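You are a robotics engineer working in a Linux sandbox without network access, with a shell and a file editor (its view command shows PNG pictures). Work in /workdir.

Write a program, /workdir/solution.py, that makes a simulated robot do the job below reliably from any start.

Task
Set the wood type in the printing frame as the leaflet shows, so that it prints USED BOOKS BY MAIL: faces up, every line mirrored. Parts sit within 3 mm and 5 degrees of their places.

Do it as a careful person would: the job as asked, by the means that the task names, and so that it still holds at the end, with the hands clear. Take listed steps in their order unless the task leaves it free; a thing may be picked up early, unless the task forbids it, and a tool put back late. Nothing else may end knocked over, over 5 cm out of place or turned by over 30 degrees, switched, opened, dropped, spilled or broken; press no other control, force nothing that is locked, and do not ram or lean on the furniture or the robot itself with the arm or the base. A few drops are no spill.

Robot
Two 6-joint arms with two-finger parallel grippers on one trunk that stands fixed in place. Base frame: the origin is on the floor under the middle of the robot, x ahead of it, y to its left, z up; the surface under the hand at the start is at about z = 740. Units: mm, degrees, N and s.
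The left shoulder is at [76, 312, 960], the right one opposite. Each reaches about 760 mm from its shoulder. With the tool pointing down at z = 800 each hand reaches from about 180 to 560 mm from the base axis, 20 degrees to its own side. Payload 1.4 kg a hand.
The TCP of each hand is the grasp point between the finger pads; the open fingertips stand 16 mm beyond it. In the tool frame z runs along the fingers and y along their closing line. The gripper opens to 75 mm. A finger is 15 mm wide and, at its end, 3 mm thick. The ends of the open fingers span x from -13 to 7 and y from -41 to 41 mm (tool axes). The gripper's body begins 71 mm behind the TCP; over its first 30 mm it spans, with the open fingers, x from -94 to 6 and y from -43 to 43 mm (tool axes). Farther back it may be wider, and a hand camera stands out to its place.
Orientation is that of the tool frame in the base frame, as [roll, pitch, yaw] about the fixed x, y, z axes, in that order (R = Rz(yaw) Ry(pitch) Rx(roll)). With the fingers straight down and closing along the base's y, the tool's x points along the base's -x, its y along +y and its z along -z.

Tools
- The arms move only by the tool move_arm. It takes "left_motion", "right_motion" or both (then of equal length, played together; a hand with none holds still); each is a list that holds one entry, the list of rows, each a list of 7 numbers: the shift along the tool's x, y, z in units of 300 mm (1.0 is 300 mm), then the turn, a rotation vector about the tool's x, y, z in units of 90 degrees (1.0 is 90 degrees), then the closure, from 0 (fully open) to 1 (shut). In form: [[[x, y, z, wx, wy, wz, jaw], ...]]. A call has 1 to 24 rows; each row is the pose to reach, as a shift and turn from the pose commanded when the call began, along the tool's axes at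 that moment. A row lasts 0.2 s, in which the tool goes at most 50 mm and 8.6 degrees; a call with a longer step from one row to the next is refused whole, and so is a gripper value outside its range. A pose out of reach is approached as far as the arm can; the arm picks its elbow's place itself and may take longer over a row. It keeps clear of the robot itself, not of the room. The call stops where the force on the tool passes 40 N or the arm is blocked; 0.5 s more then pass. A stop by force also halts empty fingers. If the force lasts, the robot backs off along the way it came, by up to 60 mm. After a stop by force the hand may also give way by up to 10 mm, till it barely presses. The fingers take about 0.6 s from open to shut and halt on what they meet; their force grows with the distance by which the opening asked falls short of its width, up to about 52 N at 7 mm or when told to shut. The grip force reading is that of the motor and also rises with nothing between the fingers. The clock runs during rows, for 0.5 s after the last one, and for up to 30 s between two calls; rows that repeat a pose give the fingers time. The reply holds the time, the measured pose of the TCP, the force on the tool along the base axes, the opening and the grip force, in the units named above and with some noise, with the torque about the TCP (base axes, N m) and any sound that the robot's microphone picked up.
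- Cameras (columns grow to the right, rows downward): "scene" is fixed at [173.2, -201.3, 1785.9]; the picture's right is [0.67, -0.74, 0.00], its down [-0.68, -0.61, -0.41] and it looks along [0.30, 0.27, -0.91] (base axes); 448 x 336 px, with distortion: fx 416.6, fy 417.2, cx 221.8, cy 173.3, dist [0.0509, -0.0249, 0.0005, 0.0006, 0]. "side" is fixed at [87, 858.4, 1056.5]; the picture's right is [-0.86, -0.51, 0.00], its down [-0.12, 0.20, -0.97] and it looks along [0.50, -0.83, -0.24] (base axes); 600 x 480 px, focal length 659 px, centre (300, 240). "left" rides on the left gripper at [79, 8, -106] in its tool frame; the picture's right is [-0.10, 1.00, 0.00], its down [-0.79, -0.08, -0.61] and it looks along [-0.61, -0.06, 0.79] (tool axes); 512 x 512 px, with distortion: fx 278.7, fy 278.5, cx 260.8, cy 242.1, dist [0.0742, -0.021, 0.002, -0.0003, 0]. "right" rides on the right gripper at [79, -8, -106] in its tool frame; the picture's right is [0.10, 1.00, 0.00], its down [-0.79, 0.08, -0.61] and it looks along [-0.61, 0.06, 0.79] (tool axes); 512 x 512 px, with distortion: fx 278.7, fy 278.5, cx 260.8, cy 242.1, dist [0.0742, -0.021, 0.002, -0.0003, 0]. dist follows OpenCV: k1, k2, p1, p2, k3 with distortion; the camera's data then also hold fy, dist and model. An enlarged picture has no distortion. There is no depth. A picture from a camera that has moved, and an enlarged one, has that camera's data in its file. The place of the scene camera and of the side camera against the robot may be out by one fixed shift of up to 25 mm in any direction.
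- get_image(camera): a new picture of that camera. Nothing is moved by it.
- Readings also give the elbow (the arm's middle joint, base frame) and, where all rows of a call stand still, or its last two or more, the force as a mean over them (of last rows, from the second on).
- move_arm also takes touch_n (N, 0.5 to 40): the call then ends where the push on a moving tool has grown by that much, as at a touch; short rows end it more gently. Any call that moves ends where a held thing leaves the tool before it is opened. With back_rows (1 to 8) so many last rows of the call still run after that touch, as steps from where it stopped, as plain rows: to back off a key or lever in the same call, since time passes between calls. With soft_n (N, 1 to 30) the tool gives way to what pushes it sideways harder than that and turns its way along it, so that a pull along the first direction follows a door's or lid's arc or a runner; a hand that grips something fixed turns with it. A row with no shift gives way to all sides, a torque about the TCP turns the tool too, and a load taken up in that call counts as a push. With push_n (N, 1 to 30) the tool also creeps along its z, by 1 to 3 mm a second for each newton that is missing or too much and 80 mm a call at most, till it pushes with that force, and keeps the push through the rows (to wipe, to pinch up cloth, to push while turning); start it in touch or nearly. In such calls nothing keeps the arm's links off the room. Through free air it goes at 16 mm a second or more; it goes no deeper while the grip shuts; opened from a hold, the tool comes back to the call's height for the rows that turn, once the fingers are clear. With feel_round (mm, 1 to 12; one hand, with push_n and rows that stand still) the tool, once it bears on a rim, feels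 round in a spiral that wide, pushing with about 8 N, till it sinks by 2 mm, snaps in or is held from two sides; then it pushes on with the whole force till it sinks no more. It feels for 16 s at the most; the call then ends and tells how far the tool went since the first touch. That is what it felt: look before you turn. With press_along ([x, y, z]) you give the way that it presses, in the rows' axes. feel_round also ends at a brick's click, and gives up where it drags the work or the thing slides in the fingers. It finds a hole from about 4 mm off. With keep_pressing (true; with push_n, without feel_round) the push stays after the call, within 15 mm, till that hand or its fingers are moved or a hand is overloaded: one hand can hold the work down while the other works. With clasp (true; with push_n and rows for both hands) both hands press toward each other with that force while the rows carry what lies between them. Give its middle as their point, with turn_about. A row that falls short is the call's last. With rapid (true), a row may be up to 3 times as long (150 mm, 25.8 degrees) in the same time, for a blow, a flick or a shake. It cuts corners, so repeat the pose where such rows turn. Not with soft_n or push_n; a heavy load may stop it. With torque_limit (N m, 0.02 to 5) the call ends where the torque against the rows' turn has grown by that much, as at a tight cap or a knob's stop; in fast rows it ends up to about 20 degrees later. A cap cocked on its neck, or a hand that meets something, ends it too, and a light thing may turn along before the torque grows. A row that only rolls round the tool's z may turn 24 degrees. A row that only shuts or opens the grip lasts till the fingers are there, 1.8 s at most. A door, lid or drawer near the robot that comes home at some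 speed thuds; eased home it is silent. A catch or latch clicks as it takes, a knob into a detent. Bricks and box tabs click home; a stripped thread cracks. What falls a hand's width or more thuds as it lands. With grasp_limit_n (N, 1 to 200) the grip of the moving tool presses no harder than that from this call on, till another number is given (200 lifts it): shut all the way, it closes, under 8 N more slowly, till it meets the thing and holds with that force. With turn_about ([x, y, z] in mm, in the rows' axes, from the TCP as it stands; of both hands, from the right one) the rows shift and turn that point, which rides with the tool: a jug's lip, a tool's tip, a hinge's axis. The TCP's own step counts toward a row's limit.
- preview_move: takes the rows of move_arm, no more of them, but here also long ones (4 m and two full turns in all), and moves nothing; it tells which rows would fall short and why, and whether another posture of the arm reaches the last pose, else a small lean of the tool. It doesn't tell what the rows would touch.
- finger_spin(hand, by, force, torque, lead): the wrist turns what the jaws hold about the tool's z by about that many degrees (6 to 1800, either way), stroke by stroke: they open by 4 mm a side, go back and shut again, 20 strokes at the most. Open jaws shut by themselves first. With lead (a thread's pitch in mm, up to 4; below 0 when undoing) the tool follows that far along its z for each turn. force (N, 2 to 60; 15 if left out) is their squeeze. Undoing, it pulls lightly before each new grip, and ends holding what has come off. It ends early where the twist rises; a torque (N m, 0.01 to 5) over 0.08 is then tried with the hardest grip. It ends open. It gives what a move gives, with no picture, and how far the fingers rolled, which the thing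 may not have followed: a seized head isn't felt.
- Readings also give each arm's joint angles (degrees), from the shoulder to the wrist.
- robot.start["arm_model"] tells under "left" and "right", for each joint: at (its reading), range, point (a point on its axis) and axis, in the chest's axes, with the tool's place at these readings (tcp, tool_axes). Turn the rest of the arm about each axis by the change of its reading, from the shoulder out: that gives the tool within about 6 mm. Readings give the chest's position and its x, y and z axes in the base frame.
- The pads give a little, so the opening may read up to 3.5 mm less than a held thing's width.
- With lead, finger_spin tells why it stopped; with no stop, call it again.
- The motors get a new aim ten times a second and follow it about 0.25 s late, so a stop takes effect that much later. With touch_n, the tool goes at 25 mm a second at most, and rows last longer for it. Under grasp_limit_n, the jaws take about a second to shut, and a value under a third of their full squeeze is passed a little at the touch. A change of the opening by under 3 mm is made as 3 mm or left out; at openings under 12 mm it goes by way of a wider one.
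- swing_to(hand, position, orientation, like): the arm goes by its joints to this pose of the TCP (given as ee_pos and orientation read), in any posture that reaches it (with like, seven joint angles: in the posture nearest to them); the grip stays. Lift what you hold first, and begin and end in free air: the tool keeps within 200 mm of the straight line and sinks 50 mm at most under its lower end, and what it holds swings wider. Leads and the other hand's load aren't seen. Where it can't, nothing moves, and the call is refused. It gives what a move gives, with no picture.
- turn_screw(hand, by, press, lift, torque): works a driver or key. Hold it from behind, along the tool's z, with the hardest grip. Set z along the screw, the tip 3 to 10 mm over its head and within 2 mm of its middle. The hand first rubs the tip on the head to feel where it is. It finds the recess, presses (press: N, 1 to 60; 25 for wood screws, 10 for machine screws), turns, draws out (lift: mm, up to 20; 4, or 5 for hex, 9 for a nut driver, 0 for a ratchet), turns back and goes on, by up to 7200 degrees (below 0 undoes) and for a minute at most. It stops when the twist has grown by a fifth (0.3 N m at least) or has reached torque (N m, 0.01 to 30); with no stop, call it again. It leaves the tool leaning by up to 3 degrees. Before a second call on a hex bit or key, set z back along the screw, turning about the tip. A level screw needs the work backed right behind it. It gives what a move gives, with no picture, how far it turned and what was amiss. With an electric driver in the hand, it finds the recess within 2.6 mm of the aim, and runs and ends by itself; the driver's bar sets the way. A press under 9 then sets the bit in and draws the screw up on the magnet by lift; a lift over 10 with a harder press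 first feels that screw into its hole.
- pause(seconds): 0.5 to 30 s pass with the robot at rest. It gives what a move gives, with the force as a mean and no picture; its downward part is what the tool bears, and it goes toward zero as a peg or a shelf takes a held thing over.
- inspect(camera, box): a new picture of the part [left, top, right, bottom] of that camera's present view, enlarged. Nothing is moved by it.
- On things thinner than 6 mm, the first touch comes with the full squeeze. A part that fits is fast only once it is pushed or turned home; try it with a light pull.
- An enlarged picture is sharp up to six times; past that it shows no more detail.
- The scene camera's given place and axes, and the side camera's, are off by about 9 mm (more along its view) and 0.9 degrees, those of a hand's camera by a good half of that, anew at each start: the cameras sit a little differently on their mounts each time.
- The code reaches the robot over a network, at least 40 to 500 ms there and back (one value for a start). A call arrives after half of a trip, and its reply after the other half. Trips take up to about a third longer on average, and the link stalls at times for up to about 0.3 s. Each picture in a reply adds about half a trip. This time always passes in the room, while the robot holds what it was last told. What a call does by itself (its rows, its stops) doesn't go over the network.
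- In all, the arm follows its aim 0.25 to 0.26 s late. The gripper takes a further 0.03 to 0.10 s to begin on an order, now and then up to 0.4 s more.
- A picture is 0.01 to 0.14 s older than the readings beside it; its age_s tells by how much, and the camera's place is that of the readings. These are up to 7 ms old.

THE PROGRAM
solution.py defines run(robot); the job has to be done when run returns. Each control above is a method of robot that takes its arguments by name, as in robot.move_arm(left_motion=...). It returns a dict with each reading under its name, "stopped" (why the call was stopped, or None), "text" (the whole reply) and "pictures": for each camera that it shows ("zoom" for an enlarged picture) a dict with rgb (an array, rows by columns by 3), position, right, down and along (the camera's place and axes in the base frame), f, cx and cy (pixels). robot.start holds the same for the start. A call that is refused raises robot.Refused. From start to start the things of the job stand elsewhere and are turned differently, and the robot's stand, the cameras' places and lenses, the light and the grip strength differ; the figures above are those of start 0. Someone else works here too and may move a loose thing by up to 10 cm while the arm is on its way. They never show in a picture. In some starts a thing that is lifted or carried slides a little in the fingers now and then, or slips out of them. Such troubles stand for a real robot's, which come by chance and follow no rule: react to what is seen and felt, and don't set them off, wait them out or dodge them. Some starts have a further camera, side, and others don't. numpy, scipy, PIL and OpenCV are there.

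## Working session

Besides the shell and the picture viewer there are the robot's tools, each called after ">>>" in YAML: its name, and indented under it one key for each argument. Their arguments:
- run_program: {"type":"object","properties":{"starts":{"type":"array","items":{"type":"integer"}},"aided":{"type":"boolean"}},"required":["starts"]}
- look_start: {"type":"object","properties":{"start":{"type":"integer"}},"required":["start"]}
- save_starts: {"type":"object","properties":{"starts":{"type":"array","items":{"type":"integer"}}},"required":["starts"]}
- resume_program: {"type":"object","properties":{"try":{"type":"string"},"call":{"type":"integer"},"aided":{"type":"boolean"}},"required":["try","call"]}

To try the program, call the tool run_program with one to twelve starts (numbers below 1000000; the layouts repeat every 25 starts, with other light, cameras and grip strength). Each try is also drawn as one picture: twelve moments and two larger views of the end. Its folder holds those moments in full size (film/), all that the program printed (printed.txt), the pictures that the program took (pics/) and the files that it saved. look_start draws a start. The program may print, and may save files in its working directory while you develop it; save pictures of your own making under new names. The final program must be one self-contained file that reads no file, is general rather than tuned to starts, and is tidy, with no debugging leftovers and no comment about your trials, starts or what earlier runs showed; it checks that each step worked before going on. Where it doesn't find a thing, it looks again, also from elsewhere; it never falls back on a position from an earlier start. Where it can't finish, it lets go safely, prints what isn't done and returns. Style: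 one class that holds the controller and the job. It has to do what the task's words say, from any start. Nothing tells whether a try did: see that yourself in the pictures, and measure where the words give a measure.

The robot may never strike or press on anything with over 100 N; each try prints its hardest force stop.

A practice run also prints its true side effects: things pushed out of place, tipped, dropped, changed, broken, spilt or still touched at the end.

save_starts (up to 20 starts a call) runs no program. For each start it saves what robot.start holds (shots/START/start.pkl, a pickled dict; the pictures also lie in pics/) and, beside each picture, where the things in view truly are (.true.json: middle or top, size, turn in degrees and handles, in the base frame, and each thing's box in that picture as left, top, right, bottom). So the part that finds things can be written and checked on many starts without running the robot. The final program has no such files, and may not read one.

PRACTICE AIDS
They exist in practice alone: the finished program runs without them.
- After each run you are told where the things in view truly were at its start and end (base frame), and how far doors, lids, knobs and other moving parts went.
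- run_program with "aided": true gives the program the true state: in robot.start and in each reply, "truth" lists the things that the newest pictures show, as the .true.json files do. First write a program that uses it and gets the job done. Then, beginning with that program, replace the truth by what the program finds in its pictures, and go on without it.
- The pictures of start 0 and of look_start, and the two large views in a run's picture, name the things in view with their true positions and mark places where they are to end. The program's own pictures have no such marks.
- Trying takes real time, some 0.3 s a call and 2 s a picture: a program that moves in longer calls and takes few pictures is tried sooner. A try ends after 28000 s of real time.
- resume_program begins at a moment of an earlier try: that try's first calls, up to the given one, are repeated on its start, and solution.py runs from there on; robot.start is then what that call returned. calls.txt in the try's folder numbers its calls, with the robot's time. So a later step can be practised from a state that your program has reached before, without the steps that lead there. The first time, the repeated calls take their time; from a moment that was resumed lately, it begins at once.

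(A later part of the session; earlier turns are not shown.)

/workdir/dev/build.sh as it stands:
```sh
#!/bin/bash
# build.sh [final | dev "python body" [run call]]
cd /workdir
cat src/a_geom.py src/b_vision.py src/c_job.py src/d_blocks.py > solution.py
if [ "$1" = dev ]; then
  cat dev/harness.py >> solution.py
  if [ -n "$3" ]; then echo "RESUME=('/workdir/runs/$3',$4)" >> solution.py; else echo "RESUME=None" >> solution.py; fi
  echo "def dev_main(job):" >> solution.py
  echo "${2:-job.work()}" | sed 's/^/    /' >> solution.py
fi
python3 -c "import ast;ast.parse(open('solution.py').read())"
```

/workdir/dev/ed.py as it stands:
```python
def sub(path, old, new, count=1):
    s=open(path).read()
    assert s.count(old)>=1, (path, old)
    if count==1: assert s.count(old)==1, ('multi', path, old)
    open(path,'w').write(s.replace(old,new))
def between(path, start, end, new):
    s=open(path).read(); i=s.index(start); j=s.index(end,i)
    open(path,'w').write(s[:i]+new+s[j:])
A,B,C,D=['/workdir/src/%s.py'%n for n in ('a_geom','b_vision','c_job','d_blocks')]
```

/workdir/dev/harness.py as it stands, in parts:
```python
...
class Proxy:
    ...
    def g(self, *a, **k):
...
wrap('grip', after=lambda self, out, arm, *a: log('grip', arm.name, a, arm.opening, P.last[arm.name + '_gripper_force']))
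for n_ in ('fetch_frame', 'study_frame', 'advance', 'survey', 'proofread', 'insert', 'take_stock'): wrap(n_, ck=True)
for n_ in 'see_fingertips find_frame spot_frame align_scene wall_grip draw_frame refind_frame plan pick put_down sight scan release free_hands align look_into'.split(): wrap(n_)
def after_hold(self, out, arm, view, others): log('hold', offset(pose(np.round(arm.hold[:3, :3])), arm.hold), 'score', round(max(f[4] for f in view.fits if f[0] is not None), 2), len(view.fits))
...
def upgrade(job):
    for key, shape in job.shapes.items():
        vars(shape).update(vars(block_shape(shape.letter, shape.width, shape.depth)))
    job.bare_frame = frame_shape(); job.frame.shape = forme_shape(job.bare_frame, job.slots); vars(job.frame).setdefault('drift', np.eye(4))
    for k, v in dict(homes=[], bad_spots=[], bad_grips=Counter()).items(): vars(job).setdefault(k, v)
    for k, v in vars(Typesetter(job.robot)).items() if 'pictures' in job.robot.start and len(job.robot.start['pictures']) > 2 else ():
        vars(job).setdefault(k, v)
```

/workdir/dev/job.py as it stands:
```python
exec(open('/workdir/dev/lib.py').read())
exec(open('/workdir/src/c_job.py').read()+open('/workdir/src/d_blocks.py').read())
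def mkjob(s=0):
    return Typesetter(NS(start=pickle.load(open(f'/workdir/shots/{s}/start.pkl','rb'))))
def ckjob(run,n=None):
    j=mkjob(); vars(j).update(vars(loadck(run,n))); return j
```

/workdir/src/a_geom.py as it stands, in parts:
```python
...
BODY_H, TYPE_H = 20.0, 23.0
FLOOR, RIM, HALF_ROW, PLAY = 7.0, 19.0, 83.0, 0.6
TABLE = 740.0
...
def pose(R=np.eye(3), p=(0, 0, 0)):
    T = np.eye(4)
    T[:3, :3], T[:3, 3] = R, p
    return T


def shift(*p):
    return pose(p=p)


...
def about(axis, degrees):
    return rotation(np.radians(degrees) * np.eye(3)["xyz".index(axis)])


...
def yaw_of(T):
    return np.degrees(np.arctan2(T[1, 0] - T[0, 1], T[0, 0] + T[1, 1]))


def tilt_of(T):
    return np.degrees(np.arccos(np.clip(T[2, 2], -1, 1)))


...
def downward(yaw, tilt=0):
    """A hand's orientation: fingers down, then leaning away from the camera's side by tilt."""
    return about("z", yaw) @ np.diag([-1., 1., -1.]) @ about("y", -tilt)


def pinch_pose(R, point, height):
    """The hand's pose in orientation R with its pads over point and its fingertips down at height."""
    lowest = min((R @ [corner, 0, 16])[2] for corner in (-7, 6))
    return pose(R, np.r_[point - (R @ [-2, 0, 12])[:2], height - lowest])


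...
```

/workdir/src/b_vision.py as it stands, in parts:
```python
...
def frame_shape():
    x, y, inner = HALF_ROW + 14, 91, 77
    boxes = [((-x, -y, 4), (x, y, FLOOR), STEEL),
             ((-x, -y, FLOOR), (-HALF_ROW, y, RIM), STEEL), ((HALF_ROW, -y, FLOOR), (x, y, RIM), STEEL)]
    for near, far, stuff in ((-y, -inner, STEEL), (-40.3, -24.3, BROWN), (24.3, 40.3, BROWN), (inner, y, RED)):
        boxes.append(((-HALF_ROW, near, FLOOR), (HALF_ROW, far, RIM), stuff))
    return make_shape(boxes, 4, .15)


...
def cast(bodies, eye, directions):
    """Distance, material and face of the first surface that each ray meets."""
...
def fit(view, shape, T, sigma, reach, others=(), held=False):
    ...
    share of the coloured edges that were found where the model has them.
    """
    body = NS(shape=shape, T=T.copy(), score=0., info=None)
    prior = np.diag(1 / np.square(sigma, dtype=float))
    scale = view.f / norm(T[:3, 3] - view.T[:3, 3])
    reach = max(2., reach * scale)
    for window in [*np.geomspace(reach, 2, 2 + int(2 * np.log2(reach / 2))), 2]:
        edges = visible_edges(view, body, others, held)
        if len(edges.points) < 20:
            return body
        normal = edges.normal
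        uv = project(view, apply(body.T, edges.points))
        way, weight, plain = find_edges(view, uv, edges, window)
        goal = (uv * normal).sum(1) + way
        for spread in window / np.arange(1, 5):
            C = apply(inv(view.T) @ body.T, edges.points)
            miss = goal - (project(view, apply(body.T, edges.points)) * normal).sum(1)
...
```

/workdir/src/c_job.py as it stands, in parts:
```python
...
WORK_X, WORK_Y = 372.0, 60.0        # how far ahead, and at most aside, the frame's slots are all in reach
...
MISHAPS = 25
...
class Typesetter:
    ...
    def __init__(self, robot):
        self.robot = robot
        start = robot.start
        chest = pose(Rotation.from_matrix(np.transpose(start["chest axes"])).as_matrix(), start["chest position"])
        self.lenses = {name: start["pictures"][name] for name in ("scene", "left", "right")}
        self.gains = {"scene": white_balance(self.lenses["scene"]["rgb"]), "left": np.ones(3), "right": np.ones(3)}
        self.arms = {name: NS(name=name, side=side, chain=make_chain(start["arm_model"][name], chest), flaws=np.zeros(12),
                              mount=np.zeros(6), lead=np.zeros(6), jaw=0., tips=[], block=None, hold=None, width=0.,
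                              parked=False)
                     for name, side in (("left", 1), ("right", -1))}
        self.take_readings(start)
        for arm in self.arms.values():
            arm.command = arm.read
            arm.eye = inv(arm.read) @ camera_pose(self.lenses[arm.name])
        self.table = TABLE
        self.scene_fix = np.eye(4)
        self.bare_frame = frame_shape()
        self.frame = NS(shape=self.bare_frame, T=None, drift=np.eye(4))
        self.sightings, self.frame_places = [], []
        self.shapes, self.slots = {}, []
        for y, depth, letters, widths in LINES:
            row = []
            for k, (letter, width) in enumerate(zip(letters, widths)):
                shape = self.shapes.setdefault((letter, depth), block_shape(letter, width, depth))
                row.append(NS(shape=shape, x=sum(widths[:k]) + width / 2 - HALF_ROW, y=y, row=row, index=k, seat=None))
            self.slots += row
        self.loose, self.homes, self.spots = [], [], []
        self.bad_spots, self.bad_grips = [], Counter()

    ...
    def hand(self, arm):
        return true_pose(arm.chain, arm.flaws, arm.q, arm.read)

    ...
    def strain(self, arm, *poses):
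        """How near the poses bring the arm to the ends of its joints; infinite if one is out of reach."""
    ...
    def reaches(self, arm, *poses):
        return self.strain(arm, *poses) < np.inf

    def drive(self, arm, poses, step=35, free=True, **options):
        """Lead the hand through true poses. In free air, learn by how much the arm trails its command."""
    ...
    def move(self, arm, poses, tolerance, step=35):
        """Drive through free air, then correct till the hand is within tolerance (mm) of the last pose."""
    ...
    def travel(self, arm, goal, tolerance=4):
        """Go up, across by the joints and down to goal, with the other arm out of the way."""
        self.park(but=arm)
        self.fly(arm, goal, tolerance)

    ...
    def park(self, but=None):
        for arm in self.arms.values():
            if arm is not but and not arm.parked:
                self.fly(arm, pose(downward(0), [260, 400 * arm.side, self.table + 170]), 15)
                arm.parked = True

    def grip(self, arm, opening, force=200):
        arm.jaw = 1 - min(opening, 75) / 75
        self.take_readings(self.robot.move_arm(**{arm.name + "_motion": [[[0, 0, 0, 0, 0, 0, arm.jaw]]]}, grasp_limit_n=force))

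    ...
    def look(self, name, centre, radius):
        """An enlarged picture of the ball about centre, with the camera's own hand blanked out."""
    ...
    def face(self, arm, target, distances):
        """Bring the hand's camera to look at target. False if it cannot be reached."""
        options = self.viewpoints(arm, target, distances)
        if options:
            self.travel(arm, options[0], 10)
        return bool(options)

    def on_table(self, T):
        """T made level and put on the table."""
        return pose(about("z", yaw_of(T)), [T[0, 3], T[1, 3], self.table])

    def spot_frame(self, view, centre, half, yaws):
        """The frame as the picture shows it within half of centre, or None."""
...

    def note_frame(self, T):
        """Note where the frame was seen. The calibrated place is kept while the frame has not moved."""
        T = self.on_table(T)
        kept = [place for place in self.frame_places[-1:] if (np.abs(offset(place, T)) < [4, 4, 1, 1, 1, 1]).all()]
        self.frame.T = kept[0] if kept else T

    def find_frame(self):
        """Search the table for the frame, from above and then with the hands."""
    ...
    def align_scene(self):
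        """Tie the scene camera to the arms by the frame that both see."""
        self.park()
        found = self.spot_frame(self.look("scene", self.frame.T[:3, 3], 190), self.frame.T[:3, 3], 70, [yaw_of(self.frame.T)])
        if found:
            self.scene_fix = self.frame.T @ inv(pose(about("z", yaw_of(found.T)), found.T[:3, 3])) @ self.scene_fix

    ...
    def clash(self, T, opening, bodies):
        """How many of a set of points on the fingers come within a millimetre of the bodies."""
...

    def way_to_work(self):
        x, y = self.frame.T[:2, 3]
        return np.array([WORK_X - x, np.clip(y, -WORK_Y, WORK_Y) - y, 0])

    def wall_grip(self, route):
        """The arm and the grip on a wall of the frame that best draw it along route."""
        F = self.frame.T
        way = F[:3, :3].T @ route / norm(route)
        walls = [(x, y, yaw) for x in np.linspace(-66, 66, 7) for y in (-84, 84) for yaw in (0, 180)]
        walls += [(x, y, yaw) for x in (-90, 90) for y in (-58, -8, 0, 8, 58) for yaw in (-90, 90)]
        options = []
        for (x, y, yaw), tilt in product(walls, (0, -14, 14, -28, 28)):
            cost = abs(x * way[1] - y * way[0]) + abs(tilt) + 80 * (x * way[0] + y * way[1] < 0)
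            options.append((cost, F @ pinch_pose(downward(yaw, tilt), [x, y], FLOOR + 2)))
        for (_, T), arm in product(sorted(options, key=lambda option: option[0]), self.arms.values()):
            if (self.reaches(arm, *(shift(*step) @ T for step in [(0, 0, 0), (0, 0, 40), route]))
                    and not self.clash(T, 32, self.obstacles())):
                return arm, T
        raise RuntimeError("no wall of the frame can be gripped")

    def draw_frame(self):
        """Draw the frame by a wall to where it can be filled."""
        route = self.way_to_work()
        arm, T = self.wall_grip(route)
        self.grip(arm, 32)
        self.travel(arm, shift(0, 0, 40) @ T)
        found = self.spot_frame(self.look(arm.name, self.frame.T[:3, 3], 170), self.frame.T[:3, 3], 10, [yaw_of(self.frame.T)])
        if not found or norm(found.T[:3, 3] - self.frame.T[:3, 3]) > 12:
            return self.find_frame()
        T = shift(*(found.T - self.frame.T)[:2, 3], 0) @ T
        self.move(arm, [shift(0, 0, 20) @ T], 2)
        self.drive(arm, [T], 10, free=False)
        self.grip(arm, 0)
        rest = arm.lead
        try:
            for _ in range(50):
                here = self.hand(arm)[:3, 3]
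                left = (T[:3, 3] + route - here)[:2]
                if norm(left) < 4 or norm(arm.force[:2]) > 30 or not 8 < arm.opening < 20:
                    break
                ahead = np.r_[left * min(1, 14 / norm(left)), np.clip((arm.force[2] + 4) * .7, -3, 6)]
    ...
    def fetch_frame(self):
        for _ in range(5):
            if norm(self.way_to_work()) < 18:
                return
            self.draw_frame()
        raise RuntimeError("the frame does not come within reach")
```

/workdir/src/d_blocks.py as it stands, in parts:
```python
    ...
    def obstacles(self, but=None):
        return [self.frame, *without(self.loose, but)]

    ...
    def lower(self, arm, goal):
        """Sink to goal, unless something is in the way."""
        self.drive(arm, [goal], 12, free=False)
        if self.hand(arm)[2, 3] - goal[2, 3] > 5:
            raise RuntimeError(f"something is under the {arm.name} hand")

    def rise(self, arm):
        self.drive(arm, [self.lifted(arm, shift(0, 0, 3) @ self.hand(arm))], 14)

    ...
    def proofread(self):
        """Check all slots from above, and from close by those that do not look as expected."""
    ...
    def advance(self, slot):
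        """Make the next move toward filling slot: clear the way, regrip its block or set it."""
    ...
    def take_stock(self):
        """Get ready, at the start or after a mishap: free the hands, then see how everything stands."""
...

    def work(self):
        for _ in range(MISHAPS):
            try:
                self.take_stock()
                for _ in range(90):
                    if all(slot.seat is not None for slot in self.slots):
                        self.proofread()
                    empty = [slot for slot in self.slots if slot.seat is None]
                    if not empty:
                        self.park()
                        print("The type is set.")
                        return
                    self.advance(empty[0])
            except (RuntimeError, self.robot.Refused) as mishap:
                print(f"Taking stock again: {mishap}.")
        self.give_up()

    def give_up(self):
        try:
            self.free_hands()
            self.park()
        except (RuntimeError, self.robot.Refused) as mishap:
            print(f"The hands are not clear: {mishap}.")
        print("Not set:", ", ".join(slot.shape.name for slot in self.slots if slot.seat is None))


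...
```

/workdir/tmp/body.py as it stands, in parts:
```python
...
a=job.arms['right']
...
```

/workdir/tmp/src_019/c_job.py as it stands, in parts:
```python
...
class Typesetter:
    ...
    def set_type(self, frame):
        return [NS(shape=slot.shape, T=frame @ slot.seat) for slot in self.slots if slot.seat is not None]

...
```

View /workdir/tmp/show.png

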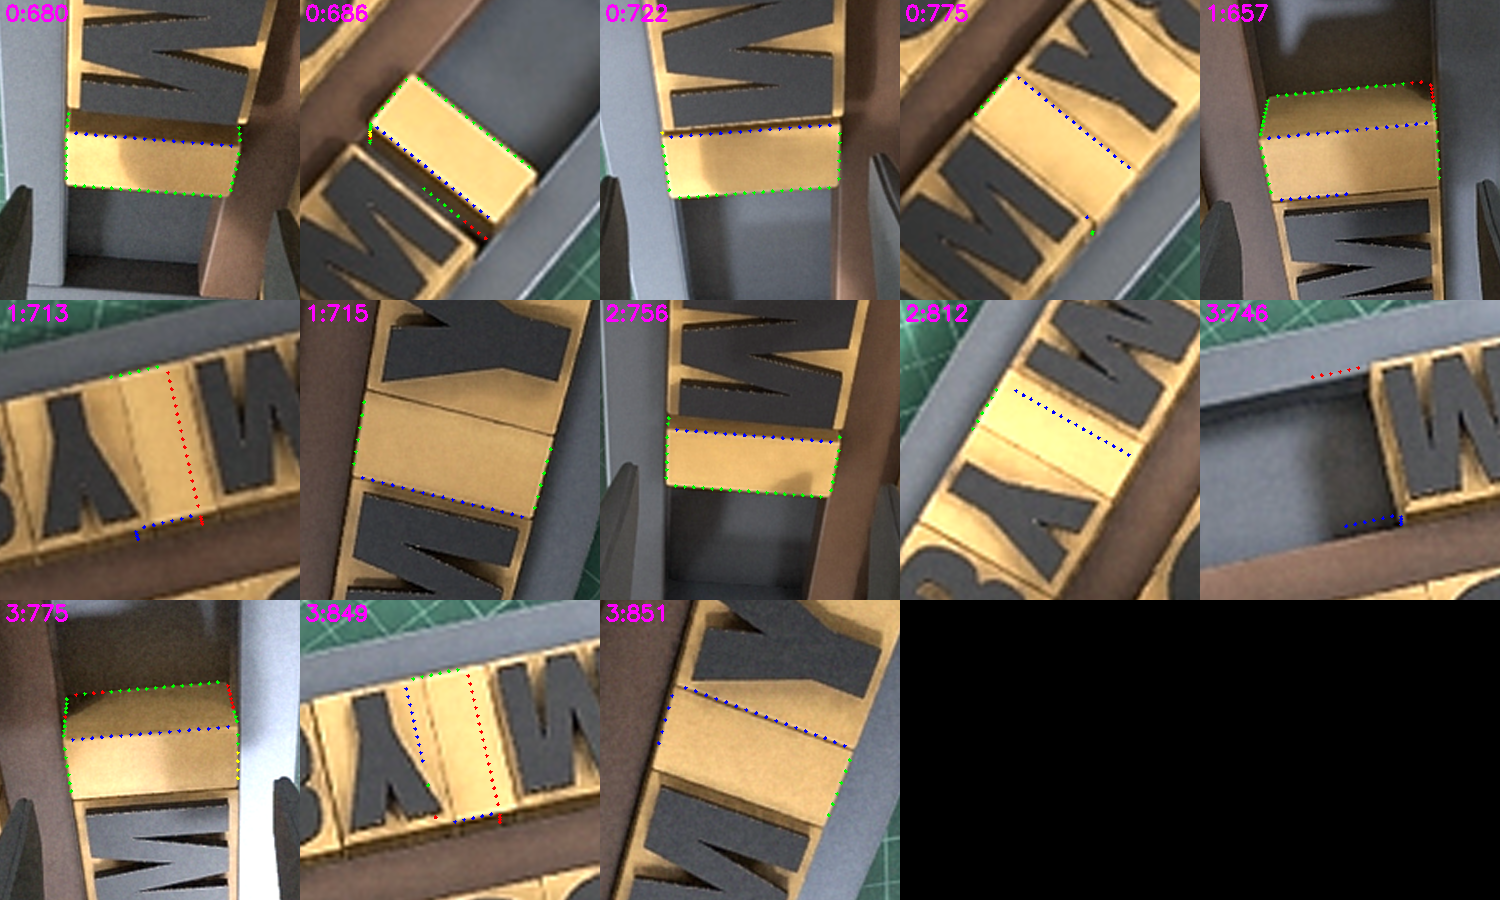

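```bash
cd /workdir && python3 - <<'EOF'
exec(open('dev/ed.py').read())
sub(B,"if len(edges.points) < 20:","if len(edges.points) < 10:")
sub(C,'''        raise RuntimeError("the frame does not come within reach")
''','''        raise RuntimeError("the frame does not come within reach")

    def way_home(self):
        return np.r_[(self.frame_places[0] - self.frame.T)[:2, 3], 0]

    def push_frame(self):
        """Push the filled frame back toward where it first stood, with both fingertips on its near side."""
        route = self.way_home()
        way = route / norm(route)
        starts = [self.frame.T[:3, 3] + [0, 0, RIM - 5] - 200 * way + np.cross([0, 0, side], way) for side in (-27, 27)]
        right, left = (start + way * cast([self.frame], start, way[None])[0] for start in starts)
        yaw = np.degrees(np.arctan2(*(left - right)[1::-1])) - 90
        options = []
        for arm, tilt in product(self.arms.values(), (28, 20, 10)):
            T = shift(*-32 * way) @ pinch_pose(downward(yaw, tilt), (left + right)[:2] / 2, self.table + 7)
            options.append((self.strain(arm, T, shift(0, 0, 40) @ T, shift(*route + 20 * way) @ T) - tilt / 20, arm, T))
        cost, arm, T = min(options, key=lambda option: option[0])
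        if cost == np.inf:
            return
        self.grip(arm, norm(left - right) - 4)
        self.travel(arm, shift(0, 0, 40) @ T, 3)
        self.move(arm, [shift(0, 0, 15) @ T], 2)
        self.lower(arm, T)
        rest = arm.lead
        for done in np.linspace(0, norm(route) + 18, int(norm(route) / 14) + 3)[1:]:
            if norm(arm.force[:2]) < 25:
                self.drive(arm, [shift(*done * way) @ T], 10)
        arm.lead = rest
        self.drive(arm, [shift(*-15 * way) @ self.hand(arm)], 12)
        self.rise(arm)
''')
between(D,"    def work(self):","    def give_up(self):",'''    def set_type(self):
        """Fill the slots in their order, check them all and put the frame back."""
        for _ in range(90):
            empty = [slot for slot in self.slots if slot.seat is None]
            if empty:
                self.advance(empty[0])
                if all(slot.seat is not None for slot in self.slots):
                    self.proofread()
            elif self.pushes and norm(self.way_home()) > 20:
                self.pushes -= 1
                self.push_frame()
                self.find_frame()
                self.proofread()
            else:
                return self.park()
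        raise RuntimeError("the work is not getting on")

    def work(self):
        for _ in range(MISHAPS):
            try:
                self.take_stock()
                self.set_type()
                print(f"The type is set, and the frame stands {norm(self.way_home()):.0f} mm from where it stood.")
                return
            except (RuntimeError, self.robot.Refused) as mishap:
                print(f"Taking stock again: {mishap}.")
        self.give_up()

''')
sub(C,"self.sightings, self.frame_places = [], []\n","self.sightings, self.frame_places, self.pushes = [], [], 5\n")
sub('dev/harness.py',"dict(homes=[],","dict(pushes=5, homes=[],")
sub('dev/harness.py',"'insert', 'take_stock')","'insert', 'take_stock', 'push_frame')")
EOF
python3 dev/t35.py 020_start0 020_start1 020_start2 020_start3 | cut -c1-150; for s in 0 1 2 3; do grep "CK proofread" runs/020_start$s/log.txt | tail -1; done
cat > dev/t36.py <<'EOF'
exec(open('/workdir/dev/job.py').read())
j=ckjob('020_start0')
class Stop(Exception): pass
def trav(arm,T,*a): raise Stop(arm.name[0]+str(round(180-tilt_of(T))))
j.travel=trav; j.grip=lambda *a:None
for x in (500,530,566,590):
  for y in (0,60,110):
    o=[]
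    for yaw in range(0,180,12):
        j.frame_places[0]=pose(about('z',yaw),[x,y,740.]); j.frame.T=pose(about('z',yaw),[372,min(y,60),740.])
        try: j.push_frame(); o.append('XXX')
        except Stop as e: o.append(str(e))
    print(x,y,*o)
EOF
python3 dev/t36.py
```

```text
020_start0 680 right [True, False, False, False] 1.0 [ 6.14 -0.01  1.48 -0.26 -0.02  0.66] 0.99 52 35 6.140083479647444
020_start0 686 scene [True, False, False, False] 0.79 [ 7.81  0.05  0.07 -0.35 -0.39  0.43] 0.98 59 42 7.806237335547678
020_start0 722 left [True, False, False, False] 0.97 [ 1.5  -0.34  1.47  0.3  -0.14 -0.26] 0.98 47 30 1.4999085977268578
020_start0 775 scene [True, True, True, True] 1.0 [ 0.2  -0.17 -0.16  0.23 -0.01 -0.08] 0.99 26 8 0.20350879467787308
020_start1 657 left [True, False, False, False] 0.86 [ 1.39 -0.05 -0.57 -0.21 -0.14  0.87] 0.92 72 47 1.390498642391492
020_start1 713 scene [True, True, True, True] 0.75 [ 0.52  0.05 -0.05 -0.09  0.04  0.05] 0.99 17 6 0.5227515889267664
020_start1 715 left [True, True, True, True] 1.0 [ 0.84  0.01  0.26 -0.24 -0.25  0.02] 1.0 29 12 0.8388978088331953
020_start2 756 right [True, False, False, False] 1.0 [ 3.5  -0.16  1.07 -0.11 -0.32  0.3 ] 1.0 49 32 3.500697880035119
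020_start2 812 scene [True, True, True, True] 0.75 [ 4.13  0.01 -0.01 -0.01  0.03  0.08] 0.99 22 6 4.129496553917164
020_start3 746 scene [True, False, False, False] 0.0 [ 0.85  0.04 -0.06 -0.07  0.06 -0.04] 0.05 16 6 None
020_start3 775 left [True, False, False, False] 0.72 [ 0.62  0.15  0.04  0.21  0.02 -0.01] 0.85 64 47 0.6249713291753665
020_start3 849 scene [True, True, True, True] 0.75 [ 0.73 -0.23  0.3   0.17  0.03  0.02] 0.98 27 6 0.7336887313969385
020_start3 851 left [True, True, True, True] 0.75 [ 0.35 -0.32  0.41  0.32 -0.04  0.01] 0.99 28 6 0.3515993367462613
[773 1320s] CK proofread
[711 1357s] CK proofread
[810 1421s] CK proofread
[847 1418s] CK proofread
500 0 XXX XXX XXX XXX XXX XXX XXX XXX XXX XXX XXX XXX XXX XXX XXX
500 60 XXX XXX XXX XXX XXX XXX XXX XXX XXX XXX XXX XXX XXX XXX XXX
500 110 XXX XXX XXX XXX XXX XXX XXX XXX XXX XXX XXX XXX XXX XXX XXX
530 0 XXX XXX XXX XXX XXX XXX XXX XXX XXX XXX XXX XXX XXX XXX XXX
530 60 XXX XXX XXX XXX XXX XXX XXX XXX XXX XXX XXX XXX XXX XXX XXX
530 110 XXX XXX XXX XXX XXX XXX XXX XXX XXX XXX XXX XXX XXX XXX XXX
566 0 XXX XXX XXX XXX XXX XXX XXX XXX XXX XXX XXX XXX XXX XXX XXX
566 60 XXX XXX XXX XXX XXX XXX XXX XXX XXX XXX XXX XXX XXX XXX XXX
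566 110 XXX XXX XXX XXX XXX XXX XXX XXX XXX XXX XXX XXX XXX XXX XXX
590 0 XXX XXX XXX XXX XXX XXX XXX XXX XXX XXX XXX XXX XXX XXX XXX
590 60 XXX XXX XXX XXX XXX XXX XXX XXX XXX XXX XXX XXX XXX XXX XXX
590 110 XXX XXX XXX XXX XXX XXX XXX XXX XXX XXX XXX XXX XXX XXX XXX
```

```bash
cd /workdir && python3 - <<'EOF'
exec(open('dev/ed.py').read())
s=open(C).read(); i=s.index("    def way_to_work(self):")
open(C,'w').write(s[:i]+'''    def way_to_work(self):
        x, y = self.frame.T[:2, 3]
        return np.array([WORK_X - x, np.clip(y, -WORK_Y, WORK_Y) - y, 0])

    def way_home(self):
        return np.r_[(self.frame_places[0] - self.frame.T)[:2, 3], 0]

    def frame_grip(self, route):
        """The grip on a wall, or on a block set in the frame, that best draws the frame along route."""
        F = self.frame.T
        way = F[:3, :3].T @ route / norm(route)
        handles = [(x, y, yaw, WALL) for x in np.linspace(-66, 66, 7) for y in (-84, 84) for yaw in (0, 180)]
        handles += [(x, y, yaw, WALL) for x in (-90, 90) for y in (-58, -8, 0, 8, 58) for yaw in (-90, 90)]
        handles += [(*slot.seat[:2, 3], yaw, slot.shape.depth) for slot in self.slots for yaw in (0, 180)
                    if slot.seat is not None and slot.shape.width > 20]
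        options = []
        for (x, y, yaw, width), tilt, share in product(handles, (0, -14, 14, -28, 28), (1, .85, .6)):
            height, slack, penalty = (FLOOR + 2, 9, 0) if width == WALL else (RIM + 1.2, 4.5, 40)
            cost = abs(x * way[1] - y * way[0]) + abs(tilt) + penalty + 40 * (x * way[0] + y * way[1] < 0)
            options.append(NS(cost=cost + 500 * (1 - share), width=width, opening=width + 2 * slack, route=share * route,
                              T=F @ pinch_pose(downward(yaw, tilt), [x, y], height)))
        for grip, arm in product(sorted(options, key=lambda option: option.cost), self.arms.values()):
            if (self.reaches(arm, *(shift(*step) @ grip.T for step in [(0, 0, 0), (0, 0, 40), grip.route]))
                    and not self.clash(grip.T, grip.opening, self.obstacles())):
                return arm, grip
        raise RuntimeError("the frame cannot be gripped")

    def drag(self, arm, goal, width):
        """Drag the frame in short steps. A wall is borne up a little; a block is kept just off the frame's floor."""
        for _ in range(50):
            here = self.hand(arm)[:3, 3]
            left = (goal[:3, 3] - here)[:2]
            if norm(left) < 4 or norm(arm.force[:2]) > 30 or abs(arm.opening - width) > 6:
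                return
            lift = (arm.force[2] + 4) * .7 if width == WALL else goal[2, 3] + 1.5 - here[2]
            ahead = np.r_[left * min(1, 14 / norm(left)), np.clip(lift, -3, 6)]
            self.drive(arm, [pose(goal[:3, :3], here + ahead)], 10)

    def draw_frame(self, route):
        """Draw the frame over the table along route, and see where it has got to."""
        arm, grip = self.frame_grip(route)
        self.grip(arm, grip.opening)
        self.travel(arm, shift(0, 0, 40) @ grip.T)
        found = self.see_frame(arm.name, 170, 10)
        if not found or norm(found.T[:3, 3] - self.frame.T[:3, 3]) > 12:
            return self.find_frame()
        T = shift(*(found.T - self.frame.T)[:2, 3], 0) @ grip.T
        self.move(arm, [shift(0, 0, 20) @ T], 1.5)
        self.lower(arm, T)
        self.grip(arm, 0)
        lead, held = arm.lead, inv(self.hand(arm)) @ self.frame.T
        try:
            self.drag(arm, shift(*grip.route) @ pose(T[:3, :3], self.hand(arm)[:3, 3]), grip.width)
        finally:
            arm.lead = lead
            self.drive(arm, [self.hand(arm)], 12, free=False)
            self.grip(arm, grip.opening)
        self.frame.T = self.on_table(self.hand(arm) @ held)
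        self.drive(arm, [shift(0, 0, 40) @ self.hand(arm)], 15)
        self.face(arm, self.frame.T[:3, 3], (300, 250))
        found = self.see_frame(arm.name, 260, 130, range(0, 360, 6))
        if found:
            self.note_frame(found.T)
        else:
            self.find_frame()

    def fetch_frame(self):
        for _ in range(5):
            if norm(self.way_to_work()) < 18:
                return
            self.draw_frame(self.way_to_work())
        raise RuntimeError("the frame does not come within reach")
''')
sub(C,'''    def note_frame(self, T):''','''    def see_frame(self, name, radius, half, turns=(0,)):
        """Look for the frame within half of where it is thought to stand, turned by any of turns."""
        centre = self.frame.T[:3, 3]
        return self.spot_frame(self.look(name, centre, radius), centre, half, yaw_of(self.frame.T) + np.array(turns))

    def note_frame(self, T):''')
sub(C,'''found = self.spot_frame(self.look("scene", self.frame.T[:3, 3], 190), self.frame.T[:3, 3], 70, [yaw_of(self.frame.T)])''','''found = self.see_frame("scene", 190, 70)''')
sub(A,"FLOOR, RIM, HALF_ROW, PLAY = 7.0, 19.0, 83.0, 0.6","FLOOR, RIM, WALL, HALF_ROW, PLAY = 7.0, 19.0, 14.0, 83.0, 0.6")
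sub(B,"HALF_ROW + 14","HALF_ROW + WALL",2)
sub(D,'''                self.push_frame()
                self.find_frame()
''','''                self.draw_frame(self.way_home())
''')
sub(D,"self.pushes","self.returns",2); sub(C,"self.pushes","self.returns")
sub('dev/harness.py',"pushes=5","returns=5"); sub('dev/harness.py',", 'push_frame')",")"); sub('dev/harness.py',"wall_grip","frame_grip")
EOF
cat > dev/t36.py <<'EOF'
exec(open('/workdir/dev/job.py').read())
j=ckjob('020_start0')
for x in (500,530,566,590):
  for y in (0,60,110):
    o=[]; t=time.time()
    for yaw in range(0,180,20):
        j.frame_places[0]=pose(about('z',yaw),[x,y,740.]); j.frame.T=pose(about('z',yaw),[372,min(y,60),740.])
        try: a,g=j.frame_grip(j.way_home()); o.append(f'{a.name[0]}{g.width}t{180-tilt_of(g.T):.0f}c{g.cost:.0f}-{norm(j.way_home()-g.route):.0f}')
        except RuntimeError as e: o.append('XXX')
    print(x,y,*o,round((time.time()-t)/9,1))
EOF
python3 dev/t36.py
```

```text
500 0 l48t28c68-0 l48t28c79-0 l48t14c75-0 l36t0c83-0 r36t0c83-0 l48t14c57-0 l48t14c57-0 r48t14c56-0 l48t14c55-0 0.2
500 60 l48t14c54-0 l48t14c65-0 l48t0c61-0 l48t0c68-0 l48t0c72-0 l48t14c57-0 l48t14c57-0 l48t14c56-0 l48t14c55-0 0.1
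500 110 l48t14c66-0 l48t14c55-0 l48t0c50-0 l48t0c60-0 l48t0c67-0 l36t14c67-0 l48t0c43-0 l36t14c55-0 l48t14c56-0 0.1
530 0 l48t28c68-0 r48t28c79-0 l36t0c82-0 l36t0c83-0 l48t14c86-0 r48t28c71-0 l48t28c71-0 l48t28c70-0 l48t28c69-0 0.2
530 60 l48t28c68-0 l48t28c79-0 l48t14c75-0 l36t0c83-0 l48t0c72-0 l48t14c57-0 l48t14c57-0 l48t14c56-0 l48t14c55-0 0.2
530 110 l48t14c64-0 l48t14c55-0 l48t14c66-0 l48t0c62-0 l48t0c68-0 l48t0c72-0 l48t14c57-0 l48t14c57-0 l48t14c56-0 0.1
566 0 l48t28c108-0 r48t28c109-0 l36t0c82-0 r36t14c97-0 r36t28c111-0 r36t28c109-0 l48t28c71-0 l48t28c70-0 l48t28c69-0 0.4
566 60 l48t28c68-0 l48t14c107-0 l36t0c82-0 l36t0c83-0 l36t14c97-0 l48t28c71-0 l48t28c71-0 l48t28c70-0 l48t28c69-0 0.3
566 110 l48t28c76-0 l48t28c71-0 l48t28c82-0 l36t0c86-0 l36t0c89-0 l48t14c86-0 l48t28c71-0 l48t28c70-0 l48t28c70-0 0.2
590 0 l48t28c108-0 r48t28c121-0 l36t14c115-0 r36t28c111-0 r36t28c111-0 l36t28c109-0 l36t28c110-0 r36t14c116-0 l48t28c119-0 0.6
590 60 l48t28c108-0 l48t28c121-0 l36t0c82-0 l36t0c83-0 l36t28c111-0 l36t14c95-0 l48t28c71-0 l48t28c70-0 l48t28c69-0 0.3
590 110 l48t28c75-0 l48t14c99-0 l48t14c95-0 l36t0c89-0 l36t0c91-0 l48t28c100-0 l48t28c71-0 l48t28c70-0 l48t28c70-0 0.3
```

```bash
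cd /workdir && dev/build.sh dev && df -h . | tail -1
```

```text
/dev/vda        252G  4.2G   78G   6% /
```

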